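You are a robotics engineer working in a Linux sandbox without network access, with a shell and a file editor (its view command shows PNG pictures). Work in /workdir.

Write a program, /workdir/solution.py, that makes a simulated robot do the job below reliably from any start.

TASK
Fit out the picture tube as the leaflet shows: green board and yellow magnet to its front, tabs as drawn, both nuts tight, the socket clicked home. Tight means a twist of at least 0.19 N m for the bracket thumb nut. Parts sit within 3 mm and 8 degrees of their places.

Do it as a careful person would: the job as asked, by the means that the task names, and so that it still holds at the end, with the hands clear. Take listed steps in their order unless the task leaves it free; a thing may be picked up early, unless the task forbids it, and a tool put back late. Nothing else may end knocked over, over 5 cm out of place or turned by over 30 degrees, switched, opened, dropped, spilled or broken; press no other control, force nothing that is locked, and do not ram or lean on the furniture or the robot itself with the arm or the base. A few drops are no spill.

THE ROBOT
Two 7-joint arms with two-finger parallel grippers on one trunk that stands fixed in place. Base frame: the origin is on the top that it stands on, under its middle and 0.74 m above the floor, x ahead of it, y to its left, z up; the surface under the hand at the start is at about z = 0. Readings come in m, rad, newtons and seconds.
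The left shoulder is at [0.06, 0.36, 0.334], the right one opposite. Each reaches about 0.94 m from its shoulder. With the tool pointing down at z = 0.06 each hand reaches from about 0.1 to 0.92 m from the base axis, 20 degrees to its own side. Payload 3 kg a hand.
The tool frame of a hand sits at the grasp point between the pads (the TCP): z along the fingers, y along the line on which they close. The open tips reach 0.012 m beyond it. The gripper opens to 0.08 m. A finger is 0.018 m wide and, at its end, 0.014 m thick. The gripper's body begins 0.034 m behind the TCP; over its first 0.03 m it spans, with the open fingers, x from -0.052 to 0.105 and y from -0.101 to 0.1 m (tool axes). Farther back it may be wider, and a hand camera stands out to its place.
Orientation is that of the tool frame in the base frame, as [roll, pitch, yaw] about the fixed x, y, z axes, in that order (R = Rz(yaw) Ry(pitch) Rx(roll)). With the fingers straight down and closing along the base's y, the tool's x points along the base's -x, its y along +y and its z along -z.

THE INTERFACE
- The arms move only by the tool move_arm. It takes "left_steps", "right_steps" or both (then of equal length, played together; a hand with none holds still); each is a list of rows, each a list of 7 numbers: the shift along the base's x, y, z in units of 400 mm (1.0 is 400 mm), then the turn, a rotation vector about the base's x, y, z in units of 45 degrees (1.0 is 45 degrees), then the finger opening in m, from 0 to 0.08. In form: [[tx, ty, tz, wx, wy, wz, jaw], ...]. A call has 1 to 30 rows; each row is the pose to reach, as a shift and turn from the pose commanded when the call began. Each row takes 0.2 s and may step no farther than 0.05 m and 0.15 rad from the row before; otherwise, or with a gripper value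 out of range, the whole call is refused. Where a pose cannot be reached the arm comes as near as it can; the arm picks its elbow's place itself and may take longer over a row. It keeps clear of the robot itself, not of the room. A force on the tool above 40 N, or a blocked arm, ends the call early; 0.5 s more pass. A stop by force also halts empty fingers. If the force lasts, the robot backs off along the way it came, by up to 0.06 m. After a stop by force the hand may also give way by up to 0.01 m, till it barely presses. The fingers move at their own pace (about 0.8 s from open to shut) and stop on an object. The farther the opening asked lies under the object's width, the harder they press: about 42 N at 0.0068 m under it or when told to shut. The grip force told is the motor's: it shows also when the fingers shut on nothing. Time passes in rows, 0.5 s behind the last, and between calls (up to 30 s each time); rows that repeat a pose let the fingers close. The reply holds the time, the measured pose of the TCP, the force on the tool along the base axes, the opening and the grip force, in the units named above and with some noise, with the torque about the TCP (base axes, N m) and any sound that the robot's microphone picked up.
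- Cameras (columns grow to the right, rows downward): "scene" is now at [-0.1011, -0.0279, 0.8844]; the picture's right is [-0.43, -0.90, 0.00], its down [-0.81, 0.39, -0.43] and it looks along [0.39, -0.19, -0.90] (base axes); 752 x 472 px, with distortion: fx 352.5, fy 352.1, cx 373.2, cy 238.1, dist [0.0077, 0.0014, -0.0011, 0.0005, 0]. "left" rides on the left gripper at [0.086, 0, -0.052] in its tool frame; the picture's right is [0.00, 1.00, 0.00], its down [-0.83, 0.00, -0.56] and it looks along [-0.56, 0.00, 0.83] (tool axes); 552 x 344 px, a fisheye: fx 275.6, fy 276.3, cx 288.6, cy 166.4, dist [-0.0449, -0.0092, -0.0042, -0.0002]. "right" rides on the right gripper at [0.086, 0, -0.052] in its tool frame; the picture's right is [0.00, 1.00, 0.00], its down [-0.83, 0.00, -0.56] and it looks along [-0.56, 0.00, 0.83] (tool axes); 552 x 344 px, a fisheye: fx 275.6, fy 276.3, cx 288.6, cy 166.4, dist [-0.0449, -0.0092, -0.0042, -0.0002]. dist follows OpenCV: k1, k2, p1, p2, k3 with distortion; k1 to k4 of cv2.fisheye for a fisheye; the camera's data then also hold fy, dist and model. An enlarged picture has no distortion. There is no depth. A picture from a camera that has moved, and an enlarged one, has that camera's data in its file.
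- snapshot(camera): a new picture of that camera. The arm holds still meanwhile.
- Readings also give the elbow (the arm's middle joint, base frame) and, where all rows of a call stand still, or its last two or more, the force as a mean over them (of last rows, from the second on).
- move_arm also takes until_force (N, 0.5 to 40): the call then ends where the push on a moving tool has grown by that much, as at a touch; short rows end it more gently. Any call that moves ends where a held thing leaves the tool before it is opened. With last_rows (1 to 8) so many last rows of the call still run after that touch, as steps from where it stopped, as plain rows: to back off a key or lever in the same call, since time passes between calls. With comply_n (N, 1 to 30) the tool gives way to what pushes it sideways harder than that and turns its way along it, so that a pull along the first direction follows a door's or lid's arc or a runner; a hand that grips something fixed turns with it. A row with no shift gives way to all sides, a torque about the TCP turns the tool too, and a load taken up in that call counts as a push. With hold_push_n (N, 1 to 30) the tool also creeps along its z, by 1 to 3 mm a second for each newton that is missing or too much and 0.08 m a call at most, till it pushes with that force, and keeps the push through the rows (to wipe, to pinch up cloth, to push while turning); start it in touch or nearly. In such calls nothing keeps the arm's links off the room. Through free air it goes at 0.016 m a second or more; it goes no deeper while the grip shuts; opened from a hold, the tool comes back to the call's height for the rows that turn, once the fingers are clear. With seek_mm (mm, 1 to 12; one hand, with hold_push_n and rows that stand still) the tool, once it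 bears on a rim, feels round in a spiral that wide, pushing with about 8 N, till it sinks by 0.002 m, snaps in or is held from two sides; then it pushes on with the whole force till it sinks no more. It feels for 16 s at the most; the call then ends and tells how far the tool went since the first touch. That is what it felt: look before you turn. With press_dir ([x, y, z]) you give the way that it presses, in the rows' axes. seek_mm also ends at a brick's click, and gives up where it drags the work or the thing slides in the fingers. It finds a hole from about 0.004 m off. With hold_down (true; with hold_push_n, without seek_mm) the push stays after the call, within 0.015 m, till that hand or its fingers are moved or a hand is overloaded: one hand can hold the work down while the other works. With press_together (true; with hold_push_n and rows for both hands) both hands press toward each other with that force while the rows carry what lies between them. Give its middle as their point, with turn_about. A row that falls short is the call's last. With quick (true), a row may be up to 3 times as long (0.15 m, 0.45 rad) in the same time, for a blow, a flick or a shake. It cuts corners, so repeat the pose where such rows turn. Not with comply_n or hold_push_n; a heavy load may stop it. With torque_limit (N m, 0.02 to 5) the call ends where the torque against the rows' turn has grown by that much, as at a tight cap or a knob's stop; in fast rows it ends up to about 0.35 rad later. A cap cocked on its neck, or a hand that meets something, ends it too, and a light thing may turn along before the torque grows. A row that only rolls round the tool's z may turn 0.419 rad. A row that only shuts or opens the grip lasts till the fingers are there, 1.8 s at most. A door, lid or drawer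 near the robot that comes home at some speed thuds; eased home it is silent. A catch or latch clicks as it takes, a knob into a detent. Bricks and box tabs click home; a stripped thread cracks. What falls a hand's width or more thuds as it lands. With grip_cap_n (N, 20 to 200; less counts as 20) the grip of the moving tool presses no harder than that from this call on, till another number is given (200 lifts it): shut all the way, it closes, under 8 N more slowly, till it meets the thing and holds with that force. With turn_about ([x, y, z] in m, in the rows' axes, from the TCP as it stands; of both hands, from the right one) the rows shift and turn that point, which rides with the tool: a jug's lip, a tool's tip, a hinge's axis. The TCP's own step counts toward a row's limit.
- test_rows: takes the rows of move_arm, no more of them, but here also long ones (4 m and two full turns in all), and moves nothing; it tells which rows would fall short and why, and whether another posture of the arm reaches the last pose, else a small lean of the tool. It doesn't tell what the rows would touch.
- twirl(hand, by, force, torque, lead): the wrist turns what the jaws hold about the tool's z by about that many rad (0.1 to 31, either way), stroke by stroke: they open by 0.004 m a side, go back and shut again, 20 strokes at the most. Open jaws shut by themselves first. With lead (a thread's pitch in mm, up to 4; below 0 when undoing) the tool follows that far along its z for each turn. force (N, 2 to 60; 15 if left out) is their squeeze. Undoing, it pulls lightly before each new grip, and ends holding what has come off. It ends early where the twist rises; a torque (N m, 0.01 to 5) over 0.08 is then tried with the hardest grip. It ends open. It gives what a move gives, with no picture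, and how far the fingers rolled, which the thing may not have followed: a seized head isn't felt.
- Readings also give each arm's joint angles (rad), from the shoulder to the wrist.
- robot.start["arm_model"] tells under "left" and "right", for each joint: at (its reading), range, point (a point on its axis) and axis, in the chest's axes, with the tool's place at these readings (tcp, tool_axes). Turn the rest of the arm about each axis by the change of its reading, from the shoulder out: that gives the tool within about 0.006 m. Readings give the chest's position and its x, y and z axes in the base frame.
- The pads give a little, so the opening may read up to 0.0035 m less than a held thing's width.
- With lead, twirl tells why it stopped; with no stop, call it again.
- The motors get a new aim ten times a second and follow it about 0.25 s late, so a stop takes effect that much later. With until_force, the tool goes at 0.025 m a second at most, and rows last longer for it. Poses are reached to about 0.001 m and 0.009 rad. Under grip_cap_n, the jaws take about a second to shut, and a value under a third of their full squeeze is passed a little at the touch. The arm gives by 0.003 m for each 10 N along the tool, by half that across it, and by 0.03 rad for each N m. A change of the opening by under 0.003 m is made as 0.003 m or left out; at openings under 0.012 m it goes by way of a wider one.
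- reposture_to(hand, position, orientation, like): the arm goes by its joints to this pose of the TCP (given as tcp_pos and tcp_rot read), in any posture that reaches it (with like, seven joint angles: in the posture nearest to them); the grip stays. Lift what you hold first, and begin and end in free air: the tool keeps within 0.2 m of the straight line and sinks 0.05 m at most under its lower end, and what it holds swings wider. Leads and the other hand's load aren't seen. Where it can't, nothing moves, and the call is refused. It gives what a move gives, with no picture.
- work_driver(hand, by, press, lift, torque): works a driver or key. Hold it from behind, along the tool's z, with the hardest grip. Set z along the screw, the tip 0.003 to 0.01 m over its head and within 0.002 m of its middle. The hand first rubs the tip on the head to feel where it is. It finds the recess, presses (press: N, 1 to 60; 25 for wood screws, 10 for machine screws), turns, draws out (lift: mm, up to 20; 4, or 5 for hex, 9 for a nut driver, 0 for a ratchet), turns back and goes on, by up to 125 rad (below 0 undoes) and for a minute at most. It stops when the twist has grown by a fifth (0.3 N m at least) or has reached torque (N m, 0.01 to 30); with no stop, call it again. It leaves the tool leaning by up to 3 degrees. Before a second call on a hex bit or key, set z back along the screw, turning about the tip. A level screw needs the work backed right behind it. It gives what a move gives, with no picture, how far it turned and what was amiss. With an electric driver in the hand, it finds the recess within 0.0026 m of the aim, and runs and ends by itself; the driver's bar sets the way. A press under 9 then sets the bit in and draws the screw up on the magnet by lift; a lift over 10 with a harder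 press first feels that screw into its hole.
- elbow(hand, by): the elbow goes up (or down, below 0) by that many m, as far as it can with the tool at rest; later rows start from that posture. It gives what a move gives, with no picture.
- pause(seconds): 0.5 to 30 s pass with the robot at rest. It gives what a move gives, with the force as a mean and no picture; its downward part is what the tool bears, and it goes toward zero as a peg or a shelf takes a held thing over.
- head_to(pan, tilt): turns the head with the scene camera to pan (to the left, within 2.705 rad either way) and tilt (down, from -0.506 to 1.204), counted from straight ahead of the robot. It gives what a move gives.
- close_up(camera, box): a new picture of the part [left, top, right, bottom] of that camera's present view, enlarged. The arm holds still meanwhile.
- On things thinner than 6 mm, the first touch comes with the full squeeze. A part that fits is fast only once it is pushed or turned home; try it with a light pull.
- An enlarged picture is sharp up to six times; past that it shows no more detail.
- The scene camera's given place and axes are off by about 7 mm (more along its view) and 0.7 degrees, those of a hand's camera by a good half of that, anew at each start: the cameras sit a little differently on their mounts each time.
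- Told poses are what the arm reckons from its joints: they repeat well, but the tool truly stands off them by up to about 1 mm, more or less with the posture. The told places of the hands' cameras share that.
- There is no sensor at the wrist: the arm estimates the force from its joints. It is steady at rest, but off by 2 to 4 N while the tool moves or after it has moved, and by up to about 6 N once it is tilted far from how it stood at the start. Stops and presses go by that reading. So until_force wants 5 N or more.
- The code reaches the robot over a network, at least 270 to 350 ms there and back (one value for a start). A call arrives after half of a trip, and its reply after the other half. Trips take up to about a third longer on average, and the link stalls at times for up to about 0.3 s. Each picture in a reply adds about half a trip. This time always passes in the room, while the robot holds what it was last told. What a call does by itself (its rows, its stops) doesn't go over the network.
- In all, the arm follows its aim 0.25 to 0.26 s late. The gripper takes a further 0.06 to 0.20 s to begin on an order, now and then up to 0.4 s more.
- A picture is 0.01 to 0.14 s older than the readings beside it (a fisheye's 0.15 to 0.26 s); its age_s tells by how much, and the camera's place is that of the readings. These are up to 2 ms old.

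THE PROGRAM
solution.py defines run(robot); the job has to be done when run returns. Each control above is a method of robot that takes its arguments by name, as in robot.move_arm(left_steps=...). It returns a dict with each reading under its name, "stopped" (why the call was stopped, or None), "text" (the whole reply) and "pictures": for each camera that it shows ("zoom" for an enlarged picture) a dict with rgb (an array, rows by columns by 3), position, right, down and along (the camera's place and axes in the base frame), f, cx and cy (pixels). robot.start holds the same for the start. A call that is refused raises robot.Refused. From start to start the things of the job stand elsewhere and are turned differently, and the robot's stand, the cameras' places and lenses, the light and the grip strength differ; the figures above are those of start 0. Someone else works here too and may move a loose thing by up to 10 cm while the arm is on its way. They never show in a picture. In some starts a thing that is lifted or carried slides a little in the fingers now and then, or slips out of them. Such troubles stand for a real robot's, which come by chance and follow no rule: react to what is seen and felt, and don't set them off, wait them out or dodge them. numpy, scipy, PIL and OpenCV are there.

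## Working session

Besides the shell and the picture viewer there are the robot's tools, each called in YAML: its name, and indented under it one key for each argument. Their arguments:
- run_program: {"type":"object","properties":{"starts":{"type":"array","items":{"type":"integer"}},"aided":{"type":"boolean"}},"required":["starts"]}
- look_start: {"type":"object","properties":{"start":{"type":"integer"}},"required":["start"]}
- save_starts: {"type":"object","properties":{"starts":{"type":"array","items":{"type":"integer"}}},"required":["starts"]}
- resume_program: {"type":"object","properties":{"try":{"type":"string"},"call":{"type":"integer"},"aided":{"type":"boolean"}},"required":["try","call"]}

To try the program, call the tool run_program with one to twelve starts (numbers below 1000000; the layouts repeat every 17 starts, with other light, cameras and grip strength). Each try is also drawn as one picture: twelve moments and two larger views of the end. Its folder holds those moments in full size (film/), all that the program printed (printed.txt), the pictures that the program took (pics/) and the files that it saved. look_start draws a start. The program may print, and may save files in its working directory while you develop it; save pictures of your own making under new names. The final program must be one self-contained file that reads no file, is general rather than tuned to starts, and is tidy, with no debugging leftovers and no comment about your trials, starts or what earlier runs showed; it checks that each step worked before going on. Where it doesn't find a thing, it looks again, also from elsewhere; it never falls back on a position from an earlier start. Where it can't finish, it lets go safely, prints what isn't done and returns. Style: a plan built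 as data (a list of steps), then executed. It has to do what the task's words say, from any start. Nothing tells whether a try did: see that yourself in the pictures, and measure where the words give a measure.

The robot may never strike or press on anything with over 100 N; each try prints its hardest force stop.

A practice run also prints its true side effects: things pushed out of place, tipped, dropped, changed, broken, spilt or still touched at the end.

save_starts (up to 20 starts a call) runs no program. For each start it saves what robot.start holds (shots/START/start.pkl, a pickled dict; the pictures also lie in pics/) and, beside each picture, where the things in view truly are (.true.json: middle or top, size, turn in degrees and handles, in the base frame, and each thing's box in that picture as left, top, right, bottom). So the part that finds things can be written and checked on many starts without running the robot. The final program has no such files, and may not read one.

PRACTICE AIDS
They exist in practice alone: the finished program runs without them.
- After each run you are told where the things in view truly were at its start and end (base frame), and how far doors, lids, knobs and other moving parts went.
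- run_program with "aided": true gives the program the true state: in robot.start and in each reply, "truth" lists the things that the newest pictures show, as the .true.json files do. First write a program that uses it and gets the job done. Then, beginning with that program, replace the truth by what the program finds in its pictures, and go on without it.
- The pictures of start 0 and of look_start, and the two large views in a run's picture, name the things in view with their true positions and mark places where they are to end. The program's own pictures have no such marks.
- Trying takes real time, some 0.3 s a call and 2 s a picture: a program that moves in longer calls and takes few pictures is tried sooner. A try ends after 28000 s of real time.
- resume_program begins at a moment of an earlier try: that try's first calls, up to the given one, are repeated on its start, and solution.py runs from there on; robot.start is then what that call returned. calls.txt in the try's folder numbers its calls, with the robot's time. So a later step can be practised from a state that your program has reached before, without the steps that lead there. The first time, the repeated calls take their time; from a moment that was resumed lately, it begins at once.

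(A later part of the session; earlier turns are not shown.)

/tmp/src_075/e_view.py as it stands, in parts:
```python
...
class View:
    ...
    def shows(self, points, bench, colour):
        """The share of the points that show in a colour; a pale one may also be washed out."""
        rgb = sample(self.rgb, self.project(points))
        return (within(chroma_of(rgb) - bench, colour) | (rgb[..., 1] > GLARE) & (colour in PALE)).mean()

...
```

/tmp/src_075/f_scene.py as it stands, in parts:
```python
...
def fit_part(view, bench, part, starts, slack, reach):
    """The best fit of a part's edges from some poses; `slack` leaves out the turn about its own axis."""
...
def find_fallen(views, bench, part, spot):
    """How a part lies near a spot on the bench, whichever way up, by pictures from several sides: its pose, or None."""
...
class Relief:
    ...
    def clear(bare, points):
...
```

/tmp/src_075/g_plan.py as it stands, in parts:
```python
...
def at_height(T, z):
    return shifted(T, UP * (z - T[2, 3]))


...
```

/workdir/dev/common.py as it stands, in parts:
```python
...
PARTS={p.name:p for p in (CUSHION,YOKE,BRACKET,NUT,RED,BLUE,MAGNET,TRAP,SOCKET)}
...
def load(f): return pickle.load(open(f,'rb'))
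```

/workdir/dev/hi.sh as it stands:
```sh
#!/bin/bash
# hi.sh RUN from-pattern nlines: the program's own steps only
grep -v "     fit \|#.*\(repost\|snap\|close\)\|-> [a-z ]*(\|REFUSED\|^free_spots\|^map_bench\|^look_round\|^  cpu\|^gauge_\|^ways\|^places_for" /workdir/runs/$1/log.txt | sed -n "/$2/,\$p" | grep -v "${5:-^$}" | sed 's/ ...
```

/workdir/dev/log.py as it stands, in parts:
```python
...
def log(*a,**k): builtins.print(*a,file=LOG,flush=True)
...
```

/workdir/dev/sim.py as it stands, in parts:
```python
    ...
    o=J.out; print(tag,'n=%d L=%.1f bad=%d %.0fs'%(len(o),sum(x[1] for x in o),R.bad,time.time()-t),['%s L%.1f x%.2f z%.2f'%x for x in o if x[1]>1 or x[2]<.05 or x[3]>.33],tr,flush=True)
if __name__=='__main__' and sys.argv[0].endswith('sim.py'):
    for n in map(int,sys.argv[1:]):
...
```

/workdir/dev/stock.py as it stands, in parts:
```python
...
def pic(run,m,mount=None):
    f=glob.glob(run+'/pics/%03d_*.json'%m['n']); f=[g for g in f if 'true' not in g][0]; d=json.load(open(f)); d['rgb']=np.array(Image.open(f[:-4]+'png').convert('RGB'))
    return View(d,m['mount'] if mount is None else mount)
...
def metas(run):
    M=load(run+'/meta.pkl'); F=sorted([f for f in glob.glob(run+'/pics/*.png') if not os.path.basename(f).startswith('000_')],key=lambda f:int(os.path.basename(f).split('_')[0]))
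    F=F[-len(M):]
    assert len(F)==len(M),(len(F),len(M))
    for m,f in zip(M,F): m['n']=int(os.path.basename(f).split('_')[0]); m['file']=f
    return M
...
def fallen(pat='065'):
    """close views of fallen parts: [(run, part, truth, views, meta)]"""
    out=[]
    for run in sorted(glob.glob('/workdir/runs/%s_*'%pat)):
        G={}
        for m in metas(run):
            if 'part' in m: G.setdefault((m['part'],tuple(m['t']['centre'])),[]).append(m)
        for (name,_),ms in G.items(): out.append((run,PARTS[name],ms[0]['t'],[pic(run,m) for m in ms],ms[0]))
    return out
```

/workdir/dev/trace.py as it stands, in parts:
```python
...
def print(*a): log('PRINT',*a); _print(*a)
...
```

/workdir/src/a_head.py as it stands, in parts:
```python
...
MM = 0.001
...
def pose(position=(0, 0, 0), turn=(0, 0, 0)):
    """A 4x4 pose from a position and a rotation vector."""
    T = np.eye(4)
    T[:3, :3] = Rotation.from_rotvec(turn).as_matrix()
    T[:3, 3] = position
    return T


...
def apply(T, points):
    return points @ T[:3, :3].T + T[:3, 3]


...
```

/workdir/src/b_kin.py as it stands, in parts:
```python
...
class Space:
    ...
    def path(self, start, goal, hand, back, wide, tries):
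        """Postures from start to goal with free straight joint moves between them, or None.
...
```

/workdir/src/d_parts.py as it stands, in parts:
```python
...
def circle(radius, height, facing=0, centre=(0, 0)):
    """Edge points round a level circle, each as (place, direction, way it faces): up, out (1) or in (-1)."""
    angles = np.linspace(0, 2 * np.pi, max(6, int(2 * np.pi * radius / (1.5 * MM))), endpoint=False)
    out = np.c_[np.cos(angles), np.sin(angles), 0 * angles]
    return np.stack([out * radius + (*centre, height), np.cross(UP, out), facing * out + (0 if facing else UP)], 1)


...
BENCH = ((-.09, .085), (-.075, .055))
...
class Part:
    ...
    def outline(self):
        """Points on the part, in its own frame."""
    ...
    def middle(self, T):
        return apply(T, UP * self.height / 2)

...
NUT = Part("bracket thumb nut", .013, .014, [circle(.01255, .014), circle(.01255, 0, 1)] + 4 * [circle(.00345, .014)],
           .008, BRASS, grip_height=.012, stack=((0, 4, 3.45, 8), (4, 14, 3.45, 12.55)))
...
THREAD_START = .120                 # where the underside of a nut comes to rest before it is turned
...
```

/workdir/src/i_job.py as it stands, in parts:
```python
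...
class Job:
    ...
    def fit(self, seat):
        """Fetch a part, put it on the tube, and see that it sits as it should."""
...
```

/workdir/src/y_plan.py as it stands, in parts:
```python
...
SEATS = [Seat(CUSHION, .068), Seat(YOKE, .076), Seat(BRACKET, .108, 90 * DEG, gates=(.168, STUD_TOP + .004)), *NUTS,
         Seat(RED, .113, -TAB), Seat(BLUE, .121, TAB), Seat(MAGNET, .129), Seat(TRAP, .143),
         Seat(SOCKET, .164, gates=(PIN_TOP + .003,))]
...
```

```bash
cd /workdir; for s in 2013 2005; do echo "=== $s"; dev/hi.sh 078_start$s "SABOTAGE red" 120 150 "^   #" ; done
```

```text
=== 2013
SABOTAGE red  top
PRINT fit the red : the red  isn't in the hand
back_off
release
fit red 
sits red 
sight red  [1] 0.42
  -> seen False truth ([0.251, -0.344, 0.159], -138.0, 29)
sight red  [1] 0.42
  -> seen False truth ([0.251, -0.344, 0.159], -138.0, 29)
sight red  [1] 0.42
  -> seen False truth ([0.251, -0.344, 0.159], -138.0, 29)
fetch red 
take_stock
recover red 
examine red  [ 0.709  -0.5528  0.    ]
examine red  [ 0.7325 -0.7575  0.    ]
examine red  [ 0.7325 -0.7875  0.    ]
examine red  [ 0.7172 -0.8371  0.    ]
examine red  [0.6825 0.2275 0.    ]
examine red  [ 0.7325 -0.985   0.    ]
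examine red  [ 0.2564 -0.3502  0.154 ]
PRINT fit the red : the red  wasn't seen
back_off
fit red 
sits red 
sight red  [1] 0.42
  -> seen False truth ([0.251, -0.344, 0.159], -138.0, 29)
sight red  [1] 0.42
  -> seen False truth ([0.251, -0.344, 0.159], -138.0, 29)
sight red  [1] 0.42
  -> seen False truth ([0.251, -0.344, 0.159], -138.0, 29)
fetch red 
take_stock
recover red 
examine red  [0.6775 0.2125 0.    ]
examine red  [0.6825 0.2275 0.    ]
examine red  [0.705  0.4575 0.    ]
examine red  [ 0.2564 -0.35    0.154 ]
PRINT fit the red : the red  wasn't seen
back_off
fit red 
sits red 
sight red  [1] 0.42
  -> seen False truth ([0.251, -0.344, 0.159], -138.0, 29)
sight red  [1] 0.42
  -> seen False truth ([0.251, -0.344, 0.159], -138.0, 29)
sight red  [1] 0.42
  -> seen False truth ([0.251, -0.344, 0.159], -138.0, 29)
fetch red 
take_stock
recover red 
examine red  [ 0.662 -0.3    0.   ]
examine red  [ 0.6675 -0.3725  0.    ]
examine red  [ 0.6725 -0.4025  0.    ]
examine red  [ 0.6538 -0.2063  0.    ]
examine red  [ 0.5899 -0.6188  0.    ]
examine red  [ 0.7192 -0.171   0.    ]
examine red  [ 0.2563 -0.3502  0.154 ]
PRINT fit the red : the red  wasn't seen
back_off
fit red 
sits red 
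sight red  [1] 0.42
  -> seen False truth ([0.251, -0.344, 0.159], -138.0, 29)
sight red  [1] 0.42
  -> seen False truth ([0.251, -0.344, 0.159], -138.0, 29)
sight red  [1] 0.42
  -> seen False truth ([0.251, -0.344, 0.159], -138.0, 29)
fetch red 
take_stock
recover red 
examine red  [ 0.7101 -0.5536  0.    ]
examine red  [ 0.7325 -0.7525  0.    ]
examine red  [ 0.7325 -0.785   0.    ]
examine red  [ 0.7147 -0.8383  0.    ]
examine red  [0.6775 0.2125 0.    ]
examine red  [ 0.7275 -0.9125  0.    ]
examine red  [ 0.2563 -0.35    0.154 ]
PRINT fit the red : the red  wasn't seen
back_off
fit red 
sits red 
sight red  [1] 0.42
  -> seen False truth ([0.251, -0.344, 0.159], -138.0, 29)
sight red  [1] 0.42
  -> seen False truth ([0.251, -0.344, 0.159], -138.0, 29)
sight red  [1] 0.42
  -> seen False truth ([0.251, -0.344, 0.159], -138.0, 29)
fetch red 
take_stock
recover red 
examine red  [0.6805 0.22   0.    ]
examine red  [ 0.2564 -0.3499  0.154 ]
PRINT fit the red : the red  wasn't seen
back_off
fit red 
sits red 
sight red  [1] 0.42
  -> seen False truth ([0.251, -0.344, 0.159], -138.0, 29)
sight red  [1] 0.42
  -> seen False truth ([0.251, -0.344, 0.159], -138.0, 29)
sight red  [1] 0.42
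  -> seen False truth ([0.251, -0.344, 0.159], -138.0, 29)
fetch red 
take_stock
recover red 
examine red  [ 0.6612 -0.2997  0.    ]
examine red  [ 0.6675 -0.3725  0.    ]
examine red  [ 0.6725 -0.405   0.    ]
examine red  [ 0.6525 -0.2     0.    ]
set_upright red (634.3 -190.4 31.1) az -82.2 tilt 91.4
lay_anew red (634.3 -190.4 31.1) az -82.2 tilt 91.4
look_at red (630.3 -190.9 0.0) az -82.2 tilt 0.0
     sightings red  []
PRINT fit the red : the red  isn't where it was
back_off
fit red 
sits red 
sight red  [1] 0.42
=== 2005
SABOTAGE red  top
PRINT fit the red : the red  isn't in the hand
back_off
release
fit red 
sits red 
sight red  [1] 0.42
  -> seen False truth ([0.251, -0.345, 0.159], -134.0, 29)
sight red  [1] 0.42
  -> seen False truth ([0.251, -0.345, 0.159], -134.0, 29)
sight red  [1] 0.42
  -> seen False truth ([0.251, -0.345, 0.159], -134.0, 29)
fetch red 
take_stock
recover red 
examine red  [ 0.7134 -0.511   0.    ]
examine red  [ 0.7372 -0.8049  0.    ]
examine red  [0.2325 0.37   0.    ]
examine red  [0.6825 0.2375 0.    ]
examine red  [ 0.7375 -1.01    0.    ]
examine red  [ 0.7377 -1.0605  0.    ]
examine red  [ 0.2575 -0.3497  0.154 ]
PRINT fit the red : the red  wasn't seen
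back_off
fit red 
sits red 
sight red  [1] 0.42
  -> seen False truth ([0.251, -0.345, 0.159], -134.0, 29)
sight red  [1] 0.42
  -> seen False truth ([0.251, -0.345, 0.159], -134.0, 29)
sight red  [1] 0.42
  -> seen False truth ([0.251, -0.345, 0.159], -134.0, 29)
fetch red 
take_stock
recover red 
examine red  [ 0.705  -0.2225  0.    ]
examine red  [ 0.2574 -0.3497  0.154 ]
set_upright red (256.5 -349.4 160.1) az 124.2 tilt 20.8
lay_anew red (256.5 -349.4 160.1) az 124.2 tilt 20.8
grasp red (256.5 -349.4 160.1) az 124.2 tilt 20.8 (256.5 -349.9 166.3) az 142.2 tilt 145.0
lay_down
place_to_lay
release
examine red  [ 0.44 -0.04  0.  ]
look_at red (439.1 -39.1 0.0) az -41.1 tilt 0.0
     sightings red  ['0.72 (439.0 -38.6 0.3) az -41.5 tilt 0.0', '0.31 (436.5 -37.7 -0.7) az -39.0 tilt 0.0']
pick red (439.0 -38.6 0.0) az -41.5 tilt 0.0 score 0.216 side 20 lean 40 slide 0.000
approach red (439.0 -38.6 0.0) az -41.5 tilt 0.0 (437.2 -37.9 16.0) az -21.2 tilt 140.0 0.05 (259.1 -350.6 196.0) az 153.0 tilt 140.0
look_at red (439.0 -38.6 0.0) az -41.5 tilt 0.0
     sightings red  ['0.80 (438.6 -38.8 -0.3) az -40.5 tilt 0.0', '0.26 (445.1 -39.9 0.0) az -49.5 tilt 0.0']
grasp red (438.6 -38.8 0.0) az -40.5 tilt 0.0 (436.8 -38.2 16.0) az -20.2 tilt 140.0
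thread red  (257.4 -349.7 113.0) az 132.6 tilt 0.0 [0. 0.]
release
sits red 
sight red  [1] 0.35
STEP 8 take the hand clear call 399
withdraw
PRINT The picture tube is fitted out.
```

```bash
cd /workdir; cat > /tmp/ex.py <<'E'
exec(open('/workdir/dev/stock.py').read())
run='/workdir/runs/078_start2013'; M=metas(run)
for m in M:
    if m['who'] in('examine','sight'): 
        t=m['truth'].get('red centring ring'); 
        if m['fitted']>=3: print(m['n'],m['who'],m['T'][:3,3].round(3),t and (t['centre'],t['tilt']))
E
OMP_NUM_THREADS=1 python3 /tmp/ex.py | head -40; dev/hi.sh 078_start2013 "SABOTAGE red" 400 150 "^   #" | tail -45; cat dev/vis.py | head -40; cat dev/tl.py
```

```text
202 sight [ 0.257 -0.276  0.199] ([0.284, -0.072, 0.004], 0)
241 sight [ 0.256 -0.35   0.215] ([0.251, -0.344, 0.159], 29)
246 sight [ 0.3   -0.348  0.191] ([0.251, -0.344, 0.159], 29)
250 sight [ 0.28  -0.313  0.191] ([0.251, -0.344, 0.159], 29)
288 examine [ 0.338 -0.346  0.251] ([0.251, -0.344, 0.159], 29)
290 examine [ 0.3   -0.281  0.252] ([0.251, -0.344, 0.159], 29)
292 examine [ 0.307 -0.415  0.251] ([0.251, -0.344, 0.159], 29)
294 sight [ 0.307 -0.415  0.271] ([0.251, -0.344, 0.159], 29)
298 sight [ 0.3   -0.347  0.191] ([0.251, -0.344, 0.159], 29)
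302 sight [ 0.279 -0.313  0.191] ([0.251, -0.344, 0.159], 29)
340 examine [ 0.339 -0.346  0.251] ([0.251, -0.344, 0.159], 29)
342 examine [ 0.3   -0.28   0.251] ([0.251, -0.344, 0.159], 29)
344 examine [ 0.308 -0.415  0.251] ([0.251, -0.344, 0.159], 29)
346 sight [ 0.307 -0.415  0.271] ([0.251, -0.344, 0.159], 29)
350 sight [ 0.3   -0.347  0.191] ([0.251, -0.344, 0.159], 29)
354 sight [ 0.279 -0.313  0.191] ([0.251, -0.344, 0.159], 29)
389 examine [ 0.338 -0.346  0.252] ([0.251, -0.344, 0.159], 29)
391 examine [ 0.3   -0.281  0.251] ([0.251, -0.344, 0.159], 29)
393 examine [ 0.308 -0.414  0.252] ([0.251, -0.344, 0.159], 29)
395 sight [ 0.308 -0.414  0.271] ([0.251, -0.344, 0.159], 29)
399 sight [ 0.3   -0.347  0.191] ([0.251, -0.344, 0.159], 29)
403 sight [ 0.279 -0.313  0.191] ([0.251, -0.344, 0.159], 29)
439 examine [ 0.338 -0.345  0.251] ([0.251, -0.344, 0.159], 29)
441 examine [ 0.3   -0.28   0.251] ([0.251, -0.344, 0.159], 29)
443 examine [ 0.308 -0.415  0.251] ([0.251, -0.344, 0.159], 29)
445 sight [ 0.308 -0.415  0.272] ([0.251, -0.344, 0.159], 29)
449 sight [ 0.3   -0.347  0.191] ([0.251, -0.344, 0.159], 29)
453 sight [ 0.279 -0.313  0.191] ([0.251, -0.344, 0.159], 29)
490 examine [ 0.339 -0.344  0.251] ([0.251, -0.344, 0.159], 29)
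492 examine [ 0.3   -0.28   0.251] ([0.251, -0.344, 0.159], 29)
494 examine [ 0.308 -0.415  0.251] ([0.251, -0.344, 0.159], 29)
496 sight [ 0.308 -0.415  0.271] ([0.251, -0.344, 0.159], 29)
500 sight [ 0.3   -0.347  0.191] ([0.251, -0.344, 0.159], 29)
504 sight [ 0.28  -0.312  0.19 ] ([0.251, -0.344, 0.159], 29)
540 examine [ 0.604 -0.134  0.097] ([0.251, -0.344, 0.159], 29)
544 sight [ 0.604 -0.134  0.118] ([0.251, -0.344, 0.159], 29)
549 sight [ 0.3   -0.348  0.191] ([0.251, -0.344, 0.159], 29)
553 sight [ 0.279 -0.313  0.19 ] ([0.251, -0.344, 0.159], 29)
588 examine [ 0.338 -0.347  0.251] ([0.251, -0.344, 0.159], 29)
590 examine [ 0.299 -0.281  0.251] ([0.251, -0.344, 0.159], 29)
examine red  [ 0.6675 -0.3725  0.    ]
examine red  [ 0.6725 -0.405   0.    ]
examine red  [ 0.6525 -0.2     0.    ]
set_upright red (634.3 -190.4 31.1) az -82.2 tilt 91.4
lay_anew red (634.3 -190.4 31.1) az -82.2 tilt 91.4
look_at red (630.3 -190.9 0.0) az -82.2 tilt 0.0
     sightings red  []
PRINT fit the red : the red  isn't where it was
back_off
fit red 
sits red 
sight red  [1] 0.42
  -> seen False truth ([0.251, -0.344, 0.159], -138.0, 29)
sight red  [1] 0.42
  -> seen False truth ([0.251, -0.344, 0.159], -138.0, 29)
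sight red  [1] 0.42
  -> seen False truth ([0.251, -0.344, 0.159], -138.0, 29)
fetch red 
take_stock
recover red 
examine red  [ 0.7081 -0.5531  0.    ]
examine red  [ 0.721  -0.8192  0.    ]
examine red  [ 0.7324 -1.0441  0.    ]
examine red  [ 0.2563 -0.3506  0.154 ]
set_upright red (255.4 -349.8 159.7) az -9.7 tilt 20.1
lay_anew red (255.4 -349.8 159.7) az -9.7 tilt 20.1
grasp red (255.4 -349.8 159.7) az -9.7 tilt 20.1 (255.8 -349.6 165.9) az 160.8 tilt 145.0
lay_down
place_to_lay
release
examine red  [ 0.46 -0.06  0.  ]
look_at red (461.7 -62.5 0.0) az 150.0 tilt 0.0
     sightings red  ['0.70 (461.9 -62.8 -1.2) az 150.5 tilt 0.0', '0.20 (456.1 -60.9 -0.1) az 148.0 tilt 0.0']
pick red (461.9 -62.8 0.0) az 150.5 tilt 0.0 score 0.210 side 35 lean 40 slide 0.000
approach red (461.9 -62.8 0.0) az 150.5 tilt 0.0 (463.8 -62.6 16.0) az -174.0 tilt 140.0 0.05 (258.2 -351.1 196.0) az 167.7 tilt 140.0
look_at red (461.9 -62.8 0.0) az 150.5 tilt 0.0
     sightings red  ['0.81 (461.6 -62.5 -1.1) az 150.5 tilt 0.0']
grasp red (461.6 -62.5 0.0) az 150.5 tilt 0.0 (463.5 -62.3 16.0) az -174.0 tilt 140.0
thread red  (256.3 -350.6 113.0) az 132.2 tilt 0.0 [0. 0.]
release
sits red 
sight red  [1] 0.35
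STEP 8 take the hand clear call 588
withdraw
PRINT The picture tube is fitted out.
exec(open('/workdir/dev/common.py').read())
from PIL import Image
RUNS=sorted(glob.glob('/workdir/runs/029_start*')+glob.glob('/workdir/runs/030_start*'),key=lambda r:int(r.split('start')[1]))
RUNS=[r for r in RUNS if os.path.exists(r+'/truth.pkl')]
def tile(ims,cols,out='/workdir/pics/a.png'):
    h=max(i.shape[0] for i in ims); w=max(i.shape[1] for i in ims); rows=(len(ims)+cols-1)//cols
    W=np.zeros((rows*h,cols*w,3),np.uint8)
    for k,i in enumerate(ims):
        i=np.clip(i,0,255)
        if i.ndim==2: i=np.dstack([i]*3)
        W[k//cols*h:k//cols*h+i.shape[0],k%cols*w:k%cols*w+i.shape[1]]=i
    Image.fromarray(W).save(out)
def rectify(v,T,half,n=540,grid=0.005,gamma=1):
    g=plane(np.zeros(3),half,2*half/n)[:n,:n]; im=sample(v.rgb,v.project(apply(T,g)))[::-1].copy()
    im=255*(im/255)**gamma
    if grid:
        o=im.copy(); c=np.ceil(n/2)
        for k in range(-int(half/grid),int(half/grid)+1):
            i=int(round(k*grid*n/2/half+c)); col=(255,255,0) if k==0 else (0,255,255)
            cv2.line(o,(i,0),(i,n),col,1); cv2.line(o,(0,n-1-i),(n,n-1-i),col,1)
        im=0.8*im+0.2*o
    return im
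def overlay(v,edges,T,size=420,crop=1.25,text='',gamma=0.8):
    p=apply(T,edges[:,0]); u=v.project(p); s=v.T[:3,3]-p; ok=(s*(edges[:,2]@T[:3,:3].T)).sum(1)>0.1*np.linalg.norm(s,axis=1)
    c=(u.min(0)+u.max(0))/2; h=(u.max(0)-u.min(0)).max()/2*crop; k=size/2/h
    im=cv2.warpAffine(v.rgb,np.array([[k,0,size/2-k*c[0]],[0,k,size/2-k*c[1]]]),(size,size),flags=cv2.INTER_CUBIC)
    im=(255*(np.clip(im,0,255)/255)**gamma).astype(np.uint8)
    for q in ((u[ok]-c)*k+size/2): cv2.circle(im,tuple(np.rint(q*16).astype(int)),12,(0,255,255),-1,cv2.LINE_AA,4)
    cv2.putText(im,text,(3,14),0,0.45,(255,255,0),1)
    return im
import sys,glob,cv2,numpy as np
run=sys.argv[1]; ims=[]
for n in sys.argv[2:]:
    f=glob.glob('/workdir/runs/%s/pics/%03d_*.png'%(run,int(n)))[0]
    im=cv2.imread(f); k=300/max(im.shape[:2]); im=cv2.resize(im,None,fx=k,fy=k,interpolation=cv2.INTER_AREA)
    W=np.zeros((300,300,3),np.uint8); W[:im.shape[0],:im.shape[1]]=im; cv2.putText(W,n,(3,16),0,0.6,(0,255,255),2); ims.append(W)
c=min(5,len(ims)); ims+=[ims[0]*0]*(-len(ims)%c)
cv2.imwrite('/workdir/pics/a.png',np.vstack([np.hstack(ims[i:i+c]) for i in range(0,len(ims),c)]))
```

```bash
cd /workdir; python3 dev/tl.py 078_start2013 241 246 250 288 290 292 588 590 592 540
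```

```text
(no output)
```

View /workdir/pics/a.png

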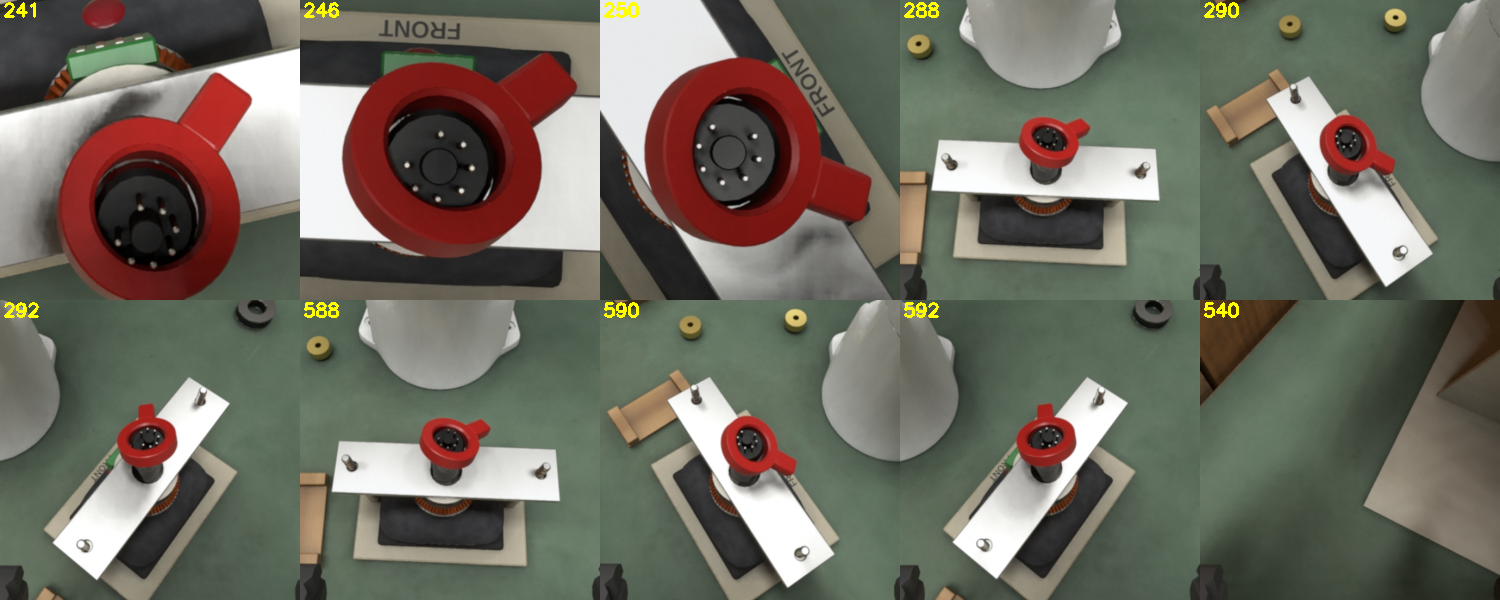

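```bash
cd /workdir; cat dev/common.py | head -30; ls runs | sed 's/_start.*//' | uniq -c | tail -16; nproc; cat > /tmp/grp.py <<'E'
exec(open('/workdir/dev/stock.py').read())
import re
def exams(run):
    """[(part, spot, [meta])] from the log of a traced run"""
    M={m['n']:m for m in metas(run)}; out=[]; cur=None; 
    for l in open(run+'/log.txt'):
        g=re.match(r'examine (.*?) \[(.*)\]',l)
        if g: cur=(PARTS[g[1]],np.array(g[2].split(),float),[]); out.append(cur); continue
        g=re.match(r'   #(\d+) close_up',l)
        if g and cur is not None and int(g[1]) in M and M[int(g[1])]['who']=='examine': cur[2].append(M[int(g[1])])
    return [e for e in out if e[2]]
if __name__=='__main__':
  for run in sorted(glob.glob('/workdir/runs/07[1-8]_*')):
    if os.path.exists(run+'/meta.pkl'):
        try: E=exams(run)
        except Exception as e: print(run,repr(e)); continue
        print(run[-13:],len(E),end='; ')
E
OMP_NUM_THREADS=1 python3 /tmp/grp.py
```

```text
import pickle,time,json,sys,os,glob
exec(''.join(open(f).read() for f in sorted(glob.glob('/workdir/src/[a-y]_*.py'))))
np.set_printoptions(precision=3,suppress=True,linewidth=200)
PARTS={p.name:p for p in (CUSHION,YOKE,BRACKET,NUT,RED,BLUE,MAGNET,TRAP,SOCKET)}
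class Fake:
    class Refused(Exception): pass
    asked=0
    def test_rows(s,**k): Fake.asked+=1; return dict(text='')
    def __init__(s,n): s.start=pickle.load(open(f'/workdir/shots/{n}/start.pkl','rb'))
def part_pose(t):
    p=PARTS[t['name']]; az=(t['yaw']-(0 if p is BRACKET else 90))*DEG
    c=np.array(t['centre'],float); c[2]=t['foot_top_z'][0] if 'foot_top_z' in t else p.lies_at[0]
    if p.nose: c-=heading(az)*(p.nose.reach-max(p.radius,p.foot))/2
    return level(c,az)
def truth(n):
    T={}
    for c in ['scene','right','left']:
        for t in json.load(open(f'/workdir/shots/{n}/pics/000_{c}.true.json'))['things']: T[(t['name'],tuple(t['centre']))]=t
    return list(T.values())
TY={0:-.4,1:-.25,2:-.45,3:-.4,4:-.25,5:-.35,6:-.4,7:-.35,8:-.35,9:-.35,10:-.4,11:-.35,12:-.35,13:-.45,14:-.35,15:-.45,16:-.35}
def fixed_room(things,ty):
    room=[Block((0.125,ty-0.323),0,(0.135,0.055),0.105),Block((0.15,ty-0.6),0,(0.1,0.2),0.11),Block((0.414,ty-0.565),0,(0.097,0.21),0.265)]
    for t in things:
        if t['name']=='picture tube leaflet': room.append(Block(t['centre'],(t['yaw']+90)*DEG,(0.097,0.21),0.265))
        if t['name']=='bracket rest': room.append(Block(t['centre'],t['yaw']*DEG,(0.022,0.045),0.014))
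    return room
def all_truth(n):
    """things of a layout"""
    return truth(n)
def load(f): return pickle.load(open(f,'rb'))
     12 062
     12 064
     10 065
      1 066
      1 067
      1 068
      1 069
      1 070
      1 071
      1 072
      1 073
      1 074
     12 075
      1 076
      1 077
     10 078
2
071_start1014 0; 072_start1014 0; 073_start1001 0; s/074_start50 0; 078_start2001 0; 078_start2004 1; 078_start2005 1; 078_start2008 0; 078_start2009 1; 078_start2010 2; 078_start2012 3; 078_start2013 2; 078_start2014 1; 078_start2015 1; 
```

```bash
cd /workdir; cat > /tmp/grp.py <<'E'
exec(open('/workdir/dev/stock.py').read())
import re
def exams(run):
    """[(part, spot, [meta])] from the log of a traced run"""
    M=iter(metas(run)); out=[]; cur=None; 
    for l in open(run+'/log.txt'):
        g=re.match(r'examine (.*?) \[(.*)\]',l)
        if g: cur=(PARTS[g[1]],np.array(g[2].split(),float),[]); out.append(cur); continue
        if re.match(r'   #(\d+) (close_up|snapshot)',l):
            m=next(M,None)
            if m and cur is not None and m['who']=='examine': cur[2].append(m)
    return [e for e in out if e[2]]
E
cat > /tmp/g2.py <<'E'
exec(open('/tmp/grp.py').read())
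D=[]
for run in sorted(glob.glob('/workdir/runs/07[1-8]_*')):
    if os.path.exists(run+'/meta.pkl'):
        for part,spot,ms in exams(run):
            ts=[t for t in ms[-1]['truth'].values() if t['name']==part.name]
            t=min(ts,key=lambda t:np.linalg.norm(np.subtract(t['centre'],spot))) if ts else None
            D.append((run,part.name,spot,t,ms))
for pat in '065,066,067,068,069,070'.split(','):
    for run in sorted(glob.glob('/workdir/runs/%s_*'%pat)):
        G={}
        for m in metas(run):
            if 'part' in m: G.setdefault((m['part'],tuple(m['t']['centre'])),[]).append(m)
        for (name,_),ms in G.items(): D.append((run,name,ms[0]['spot'],ms[0]['t'],ms))
pickle.dump(D,open('/tmp/exams.pkl','wb')); print(len(D))
from collections import Counter
print(Counter((n,t is not None and np.linalg.norm(np.subtract(t['centre'],s)[:2])<.04) for r,n,s,t,ms in D))
E
OMP_NUM_THREADS=1 python3 /tmp/g2.py
```

```text
Traceback (most recent call last):
  File "/tmp/g2.py", line 14, in <module>
    for (name,_),ms in G.items(): D.append((run,name,ms[0]['spot'],ms[0]['t'],ms))
                                                     ~~~~~^^^^^^^^
KeyError: 'spot'
```

```bash
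cd /workdir; sed -i "s/ms\[0\]\['spot'\]/ms[0].get('spot',np.array(ms[0]['t']['centre'])*(1,1,0))/" /tmp/g2.py; OMP_NUM_THREADS=1 python3 /tmp/g2.py
cat > /tmp/g3.py <<'E'
exec(open('/workdir/dev/stock.py').read())
D=load('/tmp/exams.pkl'); k=int(sys.argv[1])
src=open('/workdir/src/f_scene.py').read()
_f=fit_edges; FITS=[]
def fit_edges(*a,**k):
    r=_f(*a,**k); FITS.append(r); return r
out=[]
for i,(run,name,spot,t,ms) in list(enumerate(D))[k::2]:
    part=PARTS[name]; views=[pic(run,m) for m in ms]; FITS.clear(); t0=time.time()
    try: find_fallen(views,ms[0]['bench'],part,spot)
    except Exception as e: print(i,repr(e)); continue
    out.append((i,list(FITS)))
pickle.dump(out,open('/tmp/fits%d.pkl'%k,'wb'))
E
time (OMP_NUM_THREADS=1 python3 /tmp/g3.py 0 & OMP_NUM_THREADS=1 python3 /tmp/g3.py 1; wait)
```

```text
94
Counter({('yoke bracket', np.True_): 19, ('rubber cushion ring', np.True_): 17, ('red centring ring', np.True_): 17, ('bracket thumb nut', np.True_): 13, ('rubber cushion ring', np.False_): 9, ('neck socket', np.True_): 7, ('blue centring ring', np.True_): 3, ('ion trap', np.True_): 3, ('yoke bracket', np.False_): 2, ('deflection yoke', np.True_): 2, ('neck socket', np.False_): 1, ('red centring ring', np.False_): 1})
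Still running in the background as job /tmp/bash_jobs.1000/70a68984cc72 (pid 15682).
```

```bash
cd /workdir; cat /tmp/bash_jobs.1000/70a68984cc72/stdout | tail -3; cat > /tmp/g4.py <<'E'
exec(open('/workdir/dev/stock.py').read())
D=load('/tmp/exams.pkl'); F=dict(load('/tmp/fits0.pkl')+load('/tmp/fits1.pkl'))
for i,(run,name,spot,t,ms) in sorted(enumerate(D),key=lambda e:(e[1][1],e[1][2][2]>0)):
    if i not in F or name=='yoke bracket' and i>40: continue
    part=PARTS[name]; views=[pic(run,m) for m in ms]
    T,share=max(F[i], key=lambda fit: fit[1] + 100 * min(0, apply(fit[0], part.outline())[:, 2].min() + .003))
    pts=apply(T,circle(part.face,part.height/2)[:,0])
    col=[v.shows(pts,ms[0]['bench'],part.colour) for v in views]
    bare=[v.shows(pts,ms[0]['bench'],BENCH) for v in views]
    print(i,run[-13:].replace('_start','/'),name[:9],'top' if spot[2] else '   ','sh %.2f'%share,'col',np.round(col,1),'bare %.1f'%max(bare),'low %.0f'%(1000*(apply(T,part.outline())[:,2].min()-spot[2])),'tilt %.0f/%s'%(np.degrees(np.arccos(T[2,2])),t and t['tilt']),'off %.0f'%(1000*np.linalg.norm(part.middle(T)-t['centre'])) if t else None)
E
OMP_NUM_THREADS=1 python3 /tmp/g4.py
```

```text
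Counter({('yoke bracket', np.True_): 19, ('rubber cushion ring', np.True_): 17, ('red centring ring', np.True_): 17, ('bracket thumb nut', np.True_): 13, ('rubber cushion ring', np.False_): 9, ('neck socket', np.True_): 7, ('blue centring ring', np.True_): 3, ('ion trap', np.True_): 3, ('yoke bracket', np.False_): 2, ('deflection yoke', np.True_): 2, ('neck socket', np.False_): 1, ('red centring ring', np.False_): 1})
6 MemoryError((6210572511,), dtype('float64'))
10 error("OpenCV(4.12.0) /io/opencv/modules/imgproc/src/imgwarp.cpp:1713: error: (-215:Assertion failed) dst.cols < SHRT_MAX && dst.rows < SHRT_MAX && src.cols < SHRT_MAX && src.rows < SHRT_MAX in function 'remap'\n")
69 s/065/35 blue cent     sh 0.71 col [1.] bare 0.0 low 1 tilt 5/180 off 8
72 s/065/37 blue cent     sh 0.72 col [1.] bare 0.0 low -1 tilt 7/180 off 8
82 067/1014 blue cent     sh 0.44 col [1. 1. 1.] bare 0.0 low -1 tilt 2/0 off 6
7 073/1001 bracket t     sh 0.36 col [1.  0.8 0.5] bare 0.5 low -1 tilt 178/180 off 14
8 073/1001 bracket t     sh 0.40 col [1.  0.9 0. ] bare 1.0 low -1 tilt 179/180 off 1
9 073/1001 bracket t     sh 0.42 col [1. 1. 0.] bare 1.0 low -1 tilt 90/90 off 1
11 073/1001 bracket t     sh 0.57 col [1. 1.] bare 0.0 low -1 tilt 2/0 off 1
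61 065/1001 bracket t     sh 0.63 col [1. 1. 1.] bare 0.0 low -5 tilt 3/180 off 4
68 065/1015 bracket t     sh 0.30 col [1.] bare 0.0 low 13 tilt 30/90 off 13
74 066/1003 bracket t     sh 0.63 col [0.3 1.  1. ] bare 0.0 low -1 tilt 1/0 off 1
76 067/1014 bracket t     sh 0.62 col [1. 1. 1.] bare 0.0 low -0 tilt 1/0 off 1
86 069/1001 bracket t     sh 0.62 col [1. 1. 1.] bare 0.0 low -1 tilt 1/0 off 1
87 069/1001 bracket t     sh 0.62 col [0.9 1.  1. ] bare 0.0 low -1 tilt 179/180 off 1
91 s/070/50 bracket t     sh 0.60 col [1. 1. 1.] bare 0.0 low 0 tilt 1/0 off 1
80 067/1014 deflectio     sh 0.49 col [0.8 0.9 0.9] bare 0.0 low -0 tilt 1/0 off 1
83 068/1015 deflectio     sh 0.37 col [1.  0.9 1. ] bare 0.0 low -1 tilt 5/0 off 3
71 s/065/37 ion trap     sh 0.61 col [1. 1. 1.] bare 0.0 low 1 tilt 6/180 off 6
85 068/1015 ion trap     sh 0.49 col [1.  1.  0.8] bare 0.0 low 0 tilt 3/0 off 5
93 s/070/50 ion trap     sh 0.49 col [1.  0.9 0.7] bare 0.0 low -1 tilt 2/0 off 6
0 072/1014 neck sock     sh 0.36 col [0.9 1.  1. ] bare 0.0 low 3 tilt 91/90 off 4
1 072/1014 neck sock     sh 0.18 col [1. 1. 0.] bare 1.0 low -3 tilt 36/90 off 474
2 072/1014 neck sock     sh 0.37 col [1. 1. 1.] bare 0.0 low -0 tilt 91/0 off 5
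3 072/1014 neck sock     sh 0.33 col [1.  0.9 0. ] bare 1.0 low 0 tilt 1/0 off 1
63 065/1003 neck sock     sh 0.49 col [0.6 0.4 0.7] bare 0.0 low -1 tilt 88/90 off 1
65 065/1014 neck sock     sh 0.68 col [0.3] bare 0.0 low -1 tilt 176/180 off 1
70 s/065/35 neck sock     sh 0.71 col [0.] bare 0.0 low -1 tilt 175/180 off 1
77 067/1014 neck sock     sh 0.47 col [1.  0.9 0.9] bare 0.0 low -0 tilt 90/90 off 1
23 078/2004 red centr     sh 0.39 col [1. 1. 1.] bare 0.0 low -2 tilt 3/0 off 6
24 078/2004 red centr     sh 0.51 col [1. 1. 1.] bare 0.0 low 1 tilt 3/180 off 6
29 078/2005 red centr     sh 0.42 col [1. 1. 1.] bare 0.0 low -3 tilt 6/0 off 6
46 078/2012 red centr     sh 0.54 col [1. 1. 1.] bare 0.0 low -0 tilt 1/0 off 8
52 078/2013 red centr     sh 0.70 col [0.] bare 1.0 low -0 tilt 91/29 off 429
54 078/2013 red centr     sh 0.48 col [1. 1. 1.] bare 0.0 low -1 tilt 1/0 off 7
79 067/1014 red centr     sh 0.46 col [1. 1. 1.] bare 0.0 low -1 tilt 0/180 off 8
90 069/1001 red centr     sh 0.52 col [1. 1. 1.] bare 0.0 low -1 tilt 1/0 off 9
22 078/2004 red centr top sh 0.44 col [1. 1. 1.] bare 0.0 low -7 tilt 21/29 off 7
27 078/2005 red centr top sh 0.33 col [1. 1. 1.] bare 0.0 low -4 tilt 19/29 off 7
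28 078/2005 red centr top sh 0.32 col [0.8 1.  0.9] bare 0.0 low 0 tilt 15/29 off 9
45 078/2012 red centr top sh 0.44 col [1. 1. 1.] bare 0.0 low -7 tilt 23/29 off 7
47 078/2013 red centr top sh 0.31 col [0.9 1.  1. ] bare 0.0 low -1 tilt 15/29 off 9
48 078/2013 red centr top sh 0.31 col [0.9 1.  1. ] bare 0.0 low -1 tilt 14/29 off 8
49 078/2013 red centr top sh 0.31 col [0.9 1.  1. ] bare 0.0 low -2 tilt 15/29 off 8
50 078/2013 red centr top sh 0.31 col [0.9 1.  1. ] bare 0.0 low -1 tilt 14/29 off 8
51 078/2013 red centr top sh 0.30 col [0.9 1.  1. ] bare 0.0 low -1 tilt 15/29 off 8
53 078/2013 red centr top sh 0.38 col [1. 1. 1.] bare 0.0 low -5 tilt 21/29 off 7
16 078/2001 rubber cu     sh 0.59 col [1. 1. 1.] bare 0.0 low -1 tilt 2/0 off 1
20 078/2004 rubber cu     sh 0.53 col [1. 1. 1.] bare 0.0 low -1 tilt 1/0 off 2
26 078/2005 rubber cu     sh 0.57 col [1. 1. 1.] bare 0.0 low -0 tilt 1/0 off 1
30 078/2009 rubber cu     sh 0.34 col [0. 0. 0.] bare 0.7 low 2 tilt 61/0 off 358
31 078/2009 rubber cu     sh 0.34 col [0.1 0.  0. ] bare 1.0 low 15 tilt 94/0 off 308
32 078/2009 rubber cu     sh 0.35 col [0.1 0.1 0. ] bare 0.0 low 10 tilt 61/0 off 381
33 078/2009 rubber cu     sh 0.34 col [0.1 0.1 0. ] bare 0.0 low 10 tilt 61/0 off 382
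34 078/2009 rubber cu     sh 0.35 col [0.1 0.  0. ] bare 1.0 low 17 tilt 94/0 off 308
35 078/2009 rubber cu     sh 0.33 col [0.1 0.1 0. ] bare 0.0 low 10 tilt 61/0 off 382
36 078/2009 rubber cu     sh 0.33 col [0.1 0.1 0. ] bare 0.0 low 10 tilt 61/0 off 380
37 078/2009 rubber cu     sh 0.35 col [0. 0. 0.] bare 1.0 low 16 tilt 93/0 off 308
39 078/2010 rubber cu     sh 0.61 col [1. 1. 1.] bare 0.0 low -2 tilt 2/0 off 1
40 078/2010 rubber cu     sh 0.52 col [0.9 1.  1. ] bare 0.0 low -1 tilt 1/0 off 1
43 078/2012 rubber cu     sh 0.60 col [1. 1. 1.] bare 0.0 low -0 tilt 1/0 off 1
56 078/2014 rubber cu     sh 0.59 col [1. 1. 1.] bare 0.0 low -0 tilt 0/0 off 1
58 078/2015 rubber cu     sh 0.58 col [1. 1. 1.] bare 0.0 low -2 tilt 1/0 off 2
59 078/2015 rubber cu     sh 0.60 col [0.8] bare 0.0 low 15 tilt 70/30 off 622
64 065/1013 rubber cu     sh 0.57 col [1. 1. 1.] bare 0.0 low -2 tilt 5/180 off 0
81 067/1014 rubber cu     sh 0.43 col [1. 1. 1.] bare 0.0 low -1 tilt 3/0 off 2
89 069/1001 rubber cu     sh 0.62 col [1. 1. 1.] bare 0.0 low -1 tilt 1/0 off 2
15 078/2001 rubber cu top sh 0.54 col [1. 1. 1.] bare 0.0 low -6 tilt 30/30 off 1
19 078/2004 rubber cu top sh 0.55 col [1. 1. 1.] bare 0.0 low -6 tilt 29/29 off 1
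25 078/2005 rubber cu top sh 0.59 col [1. 1. 1.] bare 0.0 low -6 tilt 30/30 off 1
38 078/2010 rubber cu top sh 0.60 col [1. 1. 1.] bare 0.0 low -3 tilt 15/15 off 1
42 078/2012 rubber cu top sh 0.54 col [1. 1. 1.] bare 0.0 low -6 tilt 29/29 off 1
55 078/2014 rubber cu top sh 0.56 col [1. 1. 1.] bare 0.0 low -7 tilt 30/30 off 1
4 072/1014 yoke brac     sh 0.42 col [1. 1. 0.] bare 1.0 low 1 tilt 14/180 off 41
5 072/1014 yoke brac     sh 0.78 col [1. 1.] bare 0.0 low -0 tilt 1/180 off 1
13 s/074/50 yoke brac     sh 0.53 col [0.9 1.  1. ] bare 0.0 low -2 tilt 16/0 off 409
14 s/074/50 yoke brac     sh 0.86 col [1. 1.] bare 0.0 low -3 tilt 0/0 off 3
17 078/2001 yoke brac     sh 0.76 col [1. 1. 1.] bare 0.0 low -0 tilt 6/6 off 1
18 078/2001 yoke brac     sh 0.77 col [1. 1. 1.] bare 0.0 low 12 tilt 0/0 off 2
21 078/2004 yoke brac     sh 0.72 col [1. 1. 1.] bare 0.0 low 13 tilt 0/0 off 2
12 s/074/50 yoke brac top sh 0.39 col [0.7 1.  0.7] bare 0.2 low -5 tilt 6/17 off 11
```

```bash
cd /workdir; grep -v "^   #\|cpu" runs/078_start2009/log.txt | sed -n '/SABOTAGE rubber/,$p' | head -60 | cut -c1-170; grep -n "^   #.*close" runs/078_start2009/log.txt | sed -n 18,30p
```

```text
SABOTAGE rubber cushion ring drop
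gauge_hold
     fit <genexpr> share 0.80 (291.0 -418.2 181.8) az 153.3 tilt 0.3
     fit <genexpr> share 0.84 (291.2 -418.3 181.7) az 153.3 tilt 1.9
     fit <genexpr> share 0.86 (291.2 -418.3 181.6) az 153.3 tilt 2.0
  -> held (291.0 -418.2 181.8) az 153.3 tilt 0.3 truth ([0.29, -0.417, 0.184], -161.0, 0)
gauge_tube
     fit gauge_tube share 0.73 (258.7 -400.8 2.1) az 179.7 tilt 0.0
  -> tube (257.7 -401.1 0.0) az 179.7 tilt 0.0 truth ([0.257, -0.4, 0.086], -90.0)
PRINT fit the rubber cushion ring: the rubber cushion ring isn't in the hand
back_off
release
fit rubber cushion ring
sits rubber cushion ring
sight rubber cushion ring [1] 0.42
     fit <genexpr> share 0.58 (258.2 -401.5 72.8) az 179.7 tilt 0.0
  -> seen (258.2 -401.5 72.8) az 179.7 tilt 0.0 truth ([0.257, -0.401, 0.072], -162.0, 0)
gauge_tube
     fit gauge_tube share 0.88 (257.9 -400.5 2.4) az 179.8 tilt 0.0
  -> tube (256.8 -401.3 0.0) az 179.8 tilt 0.0 truth ([0.257, -0.4, 0.086], -90.0)
sight rubber cushion ring [1] 0.42
     fit <genexpr> share 0.35 (257.3 -401.5 70.1) az 179.8 tilt 0.0
  -> seen False truth ([0.257, -0.401, 0.072], -162.0, 0)
gauge_tube
     fit gauge_tube share 0.90 (257.2 -400.5 2.5) az 179.7 tilt 0.0
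  -> tube (257.7 -401.8 0.0) az 179.7 tilt 0.0 truth ([0.257, -0.4, 0.086], -90.0)
sight rubber cushion ring [1] 0.42
     fit <genexpr> share 0.33 (257.8 -401.9 68.8) az 179.7 tilt 0.0
  -> seen False truth ([0.257, -0.401, 0.072], -162.0, 0)
fetch rubber cushion ring
take_stock
look_round
     fit <genexpr> share 0.33 (253.2 -372.8 0.1) az 0.0 tilt 0.0
     fit <genexpr> share 0.42 (251.7 -394.7 -0.2) az 0.0 tilt 0.0
     fit <genexpr> share 0.38 (260.9 -392.3 -0.2) az 0.0 tilt 0.0
     fit <genexpr> share 0.47 (253.4 -398.1 0.1) az 0.0 tilt 0.0
     fit <genexpr> share 0.42 (261.5 -396.3 0.2) az 0.0 tilt 0.0
     fit <genexpr> share 0.26 (257.2 -439.5 0.0) az 0.0 tilt 0.0
     fit <genexpr> share 0.27 (254.2 -439.7 0.1) az 0.0 tilt 0.0
     fit <genexpr> share 0.82 (393.9 -435.8 0.5) az 64.5 tilt 0.0
     fit <genexpr> share 0.33 (384.7 -435.6 0.1) az 57.0 tilt 0.0
     fit <genexpr> share 0.81 (392.8 -436.4 0.2) az 64.0 tilt 0.0
     fit <genexpr> share 0.50 (499.4 109.2 0.2) az 132.0 tilt 0.0
     fit <genexpr> share 0.49 (503.5 113.3 0.1) az 119.5 tilt 0.0
     fit <genexpr> share 0.45 (498.6 115.5 -0.1) az 102.0 tilt 0.0
     fit <genexpr> share 0.86 (281.8 -534.5 14.5) az -0.5 tilt 0.0
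     fit <genexpr> share 0.46 (260.2 -534.1 13.9) az -0.5 tilt 0.0
     fit <genexpr> share 0.46 (303.6 -534.5 13.9) az -0.5 tilt 0.0
     fit <genexpr> share 0.48 (297.3 -534.4 13.9) az -0.5 tilt 0.0
     fit <genexpr> share 0.36 (223.6 -533.8 13.9) az -0.5 tilt 0.0
     fit <genexpr> share 0.59 (282.7 -529.9 0.6) az 179.5 tilt 0.0
     fit <genexpr> share 0.39 (260.4 -529.5 0.3) az 179.5 tilt 0.0
     fit <genexpr> share 0.43 (270.9 -529.5 0.2) az 179.5 tilt 0.0
     fit <genexpr> share 0.39 (304.7 -530.0 0.4) az 179.4 tilt 0.0
     fit <genexpr> share 0.94 (280.2 -534.8 14.0) az -0.4 tilt 0.0
     fit <genexpr> share 0.47 (258.4 -534.7 13.6) az -0.4 tilt 0.0
     fit <genexpr> share 0.49 (264.5 -534.7 13.7) az -0.4 tilt 0.0
     fit <genexpr> share 0.47 (302.3 -535.0 13.6) az -0.4 tilt 0.0
     fit <genexpr> share 0.50 (295.8 -534.9 13.7) az -0.4 tilt 0.0
     fit <genexpr> share 0.44 (310.1 -535.0 13.7) az -0.4 tilt 0.0
369:   #66 close_up 
374:   #68 close_up 
376:   #69 close_up 
379:   #70 close_up 
389:   #75 close_up 
392:   #78 close_up 
395:   #81 close_up 
398:   #84 close_up 
401:   #87 close_up 
404:   #90 close_up 
645:   #103 close_up 
647:   #105 close_up 
650:   #108 close_up 
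```

```bash
cd /workdir; cat > /tmp/s1.py <<'E'
exec(open('/workdir/dev/stock.py').read())
import re
rows=[]
for run in sorted(glob.glob('/workdir/runs/078_*')+glob.glob('/workdir/runs/06[24]_*')):
    if not os.path.exists(run+'/meta.pkl'): continue
    M=iter(metas(run)); cur=None
    for l in open(run+'/log.txt'):
        g=re.match(r'(?:sits|inspect) (.*?)(-?1)?$',l.strip())
        if g: cur=[s for s in SEATS if s.part.name==g[1] and s.post==int(g[2] or 0)][0]
        if l.startswith(('tighten','fetch')): cur=None
        if re.match(r'   #(\d+) (close_up|snapshot)',l):
            m=next(M,None)
            if m and m['who']=='sight' and cur is not None: rows.append((run,SEATS.index(cur),m))
out=[]
for run,k,m in rows:
    seat=SEATS[k]; part=seat.part; v=pic(run,m); goal=at_height(seat.pose(m['tube']),THREAD_START if part is NUT else seat.height)
    T,share=fit_part(v,m['bench'],part,[goal],(.001,.001,.003,0,0),2*MM)
    col=v.shows(apply(T,circle(part.radius-.002,part.height)[:,0]),m['bench'],part.colour)
    ts=[t for t in m['truth'].values() if t['name']==part.name]
    there=any(np.linalg.norm(np.subtract(t['centre'],part.middle(goal))*(.3,.3,1))<.006 for t in ts) if ts else None
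    out.append((part.name,there,share,col,(T-goal)[2,3]*1000,run[-13:],m['n']))
from itertools import groupby
out.sort(key=lambda o:(o[0],str(o[1])))
for key,g in groupby(out,key=lambda o:o[:2]):
    g=list(g); a=np.array([o[2:5] for o in g]); print(key,len(g),'share',np.percentile(a[:,0],[0,10,50,100]).round(2),'col',np.percentile(a[:,1],[0,10,50,100]).round(2),'dz',np.percentile(a[:,2],[0,100]).round(1))
for o in out:
    if '2009' in o[5] : print(o)
E
OMP_NUM_THREADS=1 python3 /tmp/s1.py
```

```text
Traceback (most recent call last):
  File "/tmp/s1.py", line 17, in <module>
    T,share=fit_part(v,m['bench'],part,[goal],(.001,.001,.003,0,0),2*MM)
            ~~~~~~~~^^^^^^^^^^^^^^^^^^^^^^^^^^^^^^^^^^^^^^^^^^^^^^^^^^^^
  File "<string>", line 1019, in fit_part
  File "<string>", line 1019, in <genexpr>
  File "<string>", line 900, in fit_edges
  File "<string>", line 862, in edge_peaks
numpy._core._exceptions._ArrayMemoryError: Unable to allocate 15.7 GiB for an array with shape (240, 4402983, 2) and data type float64
```

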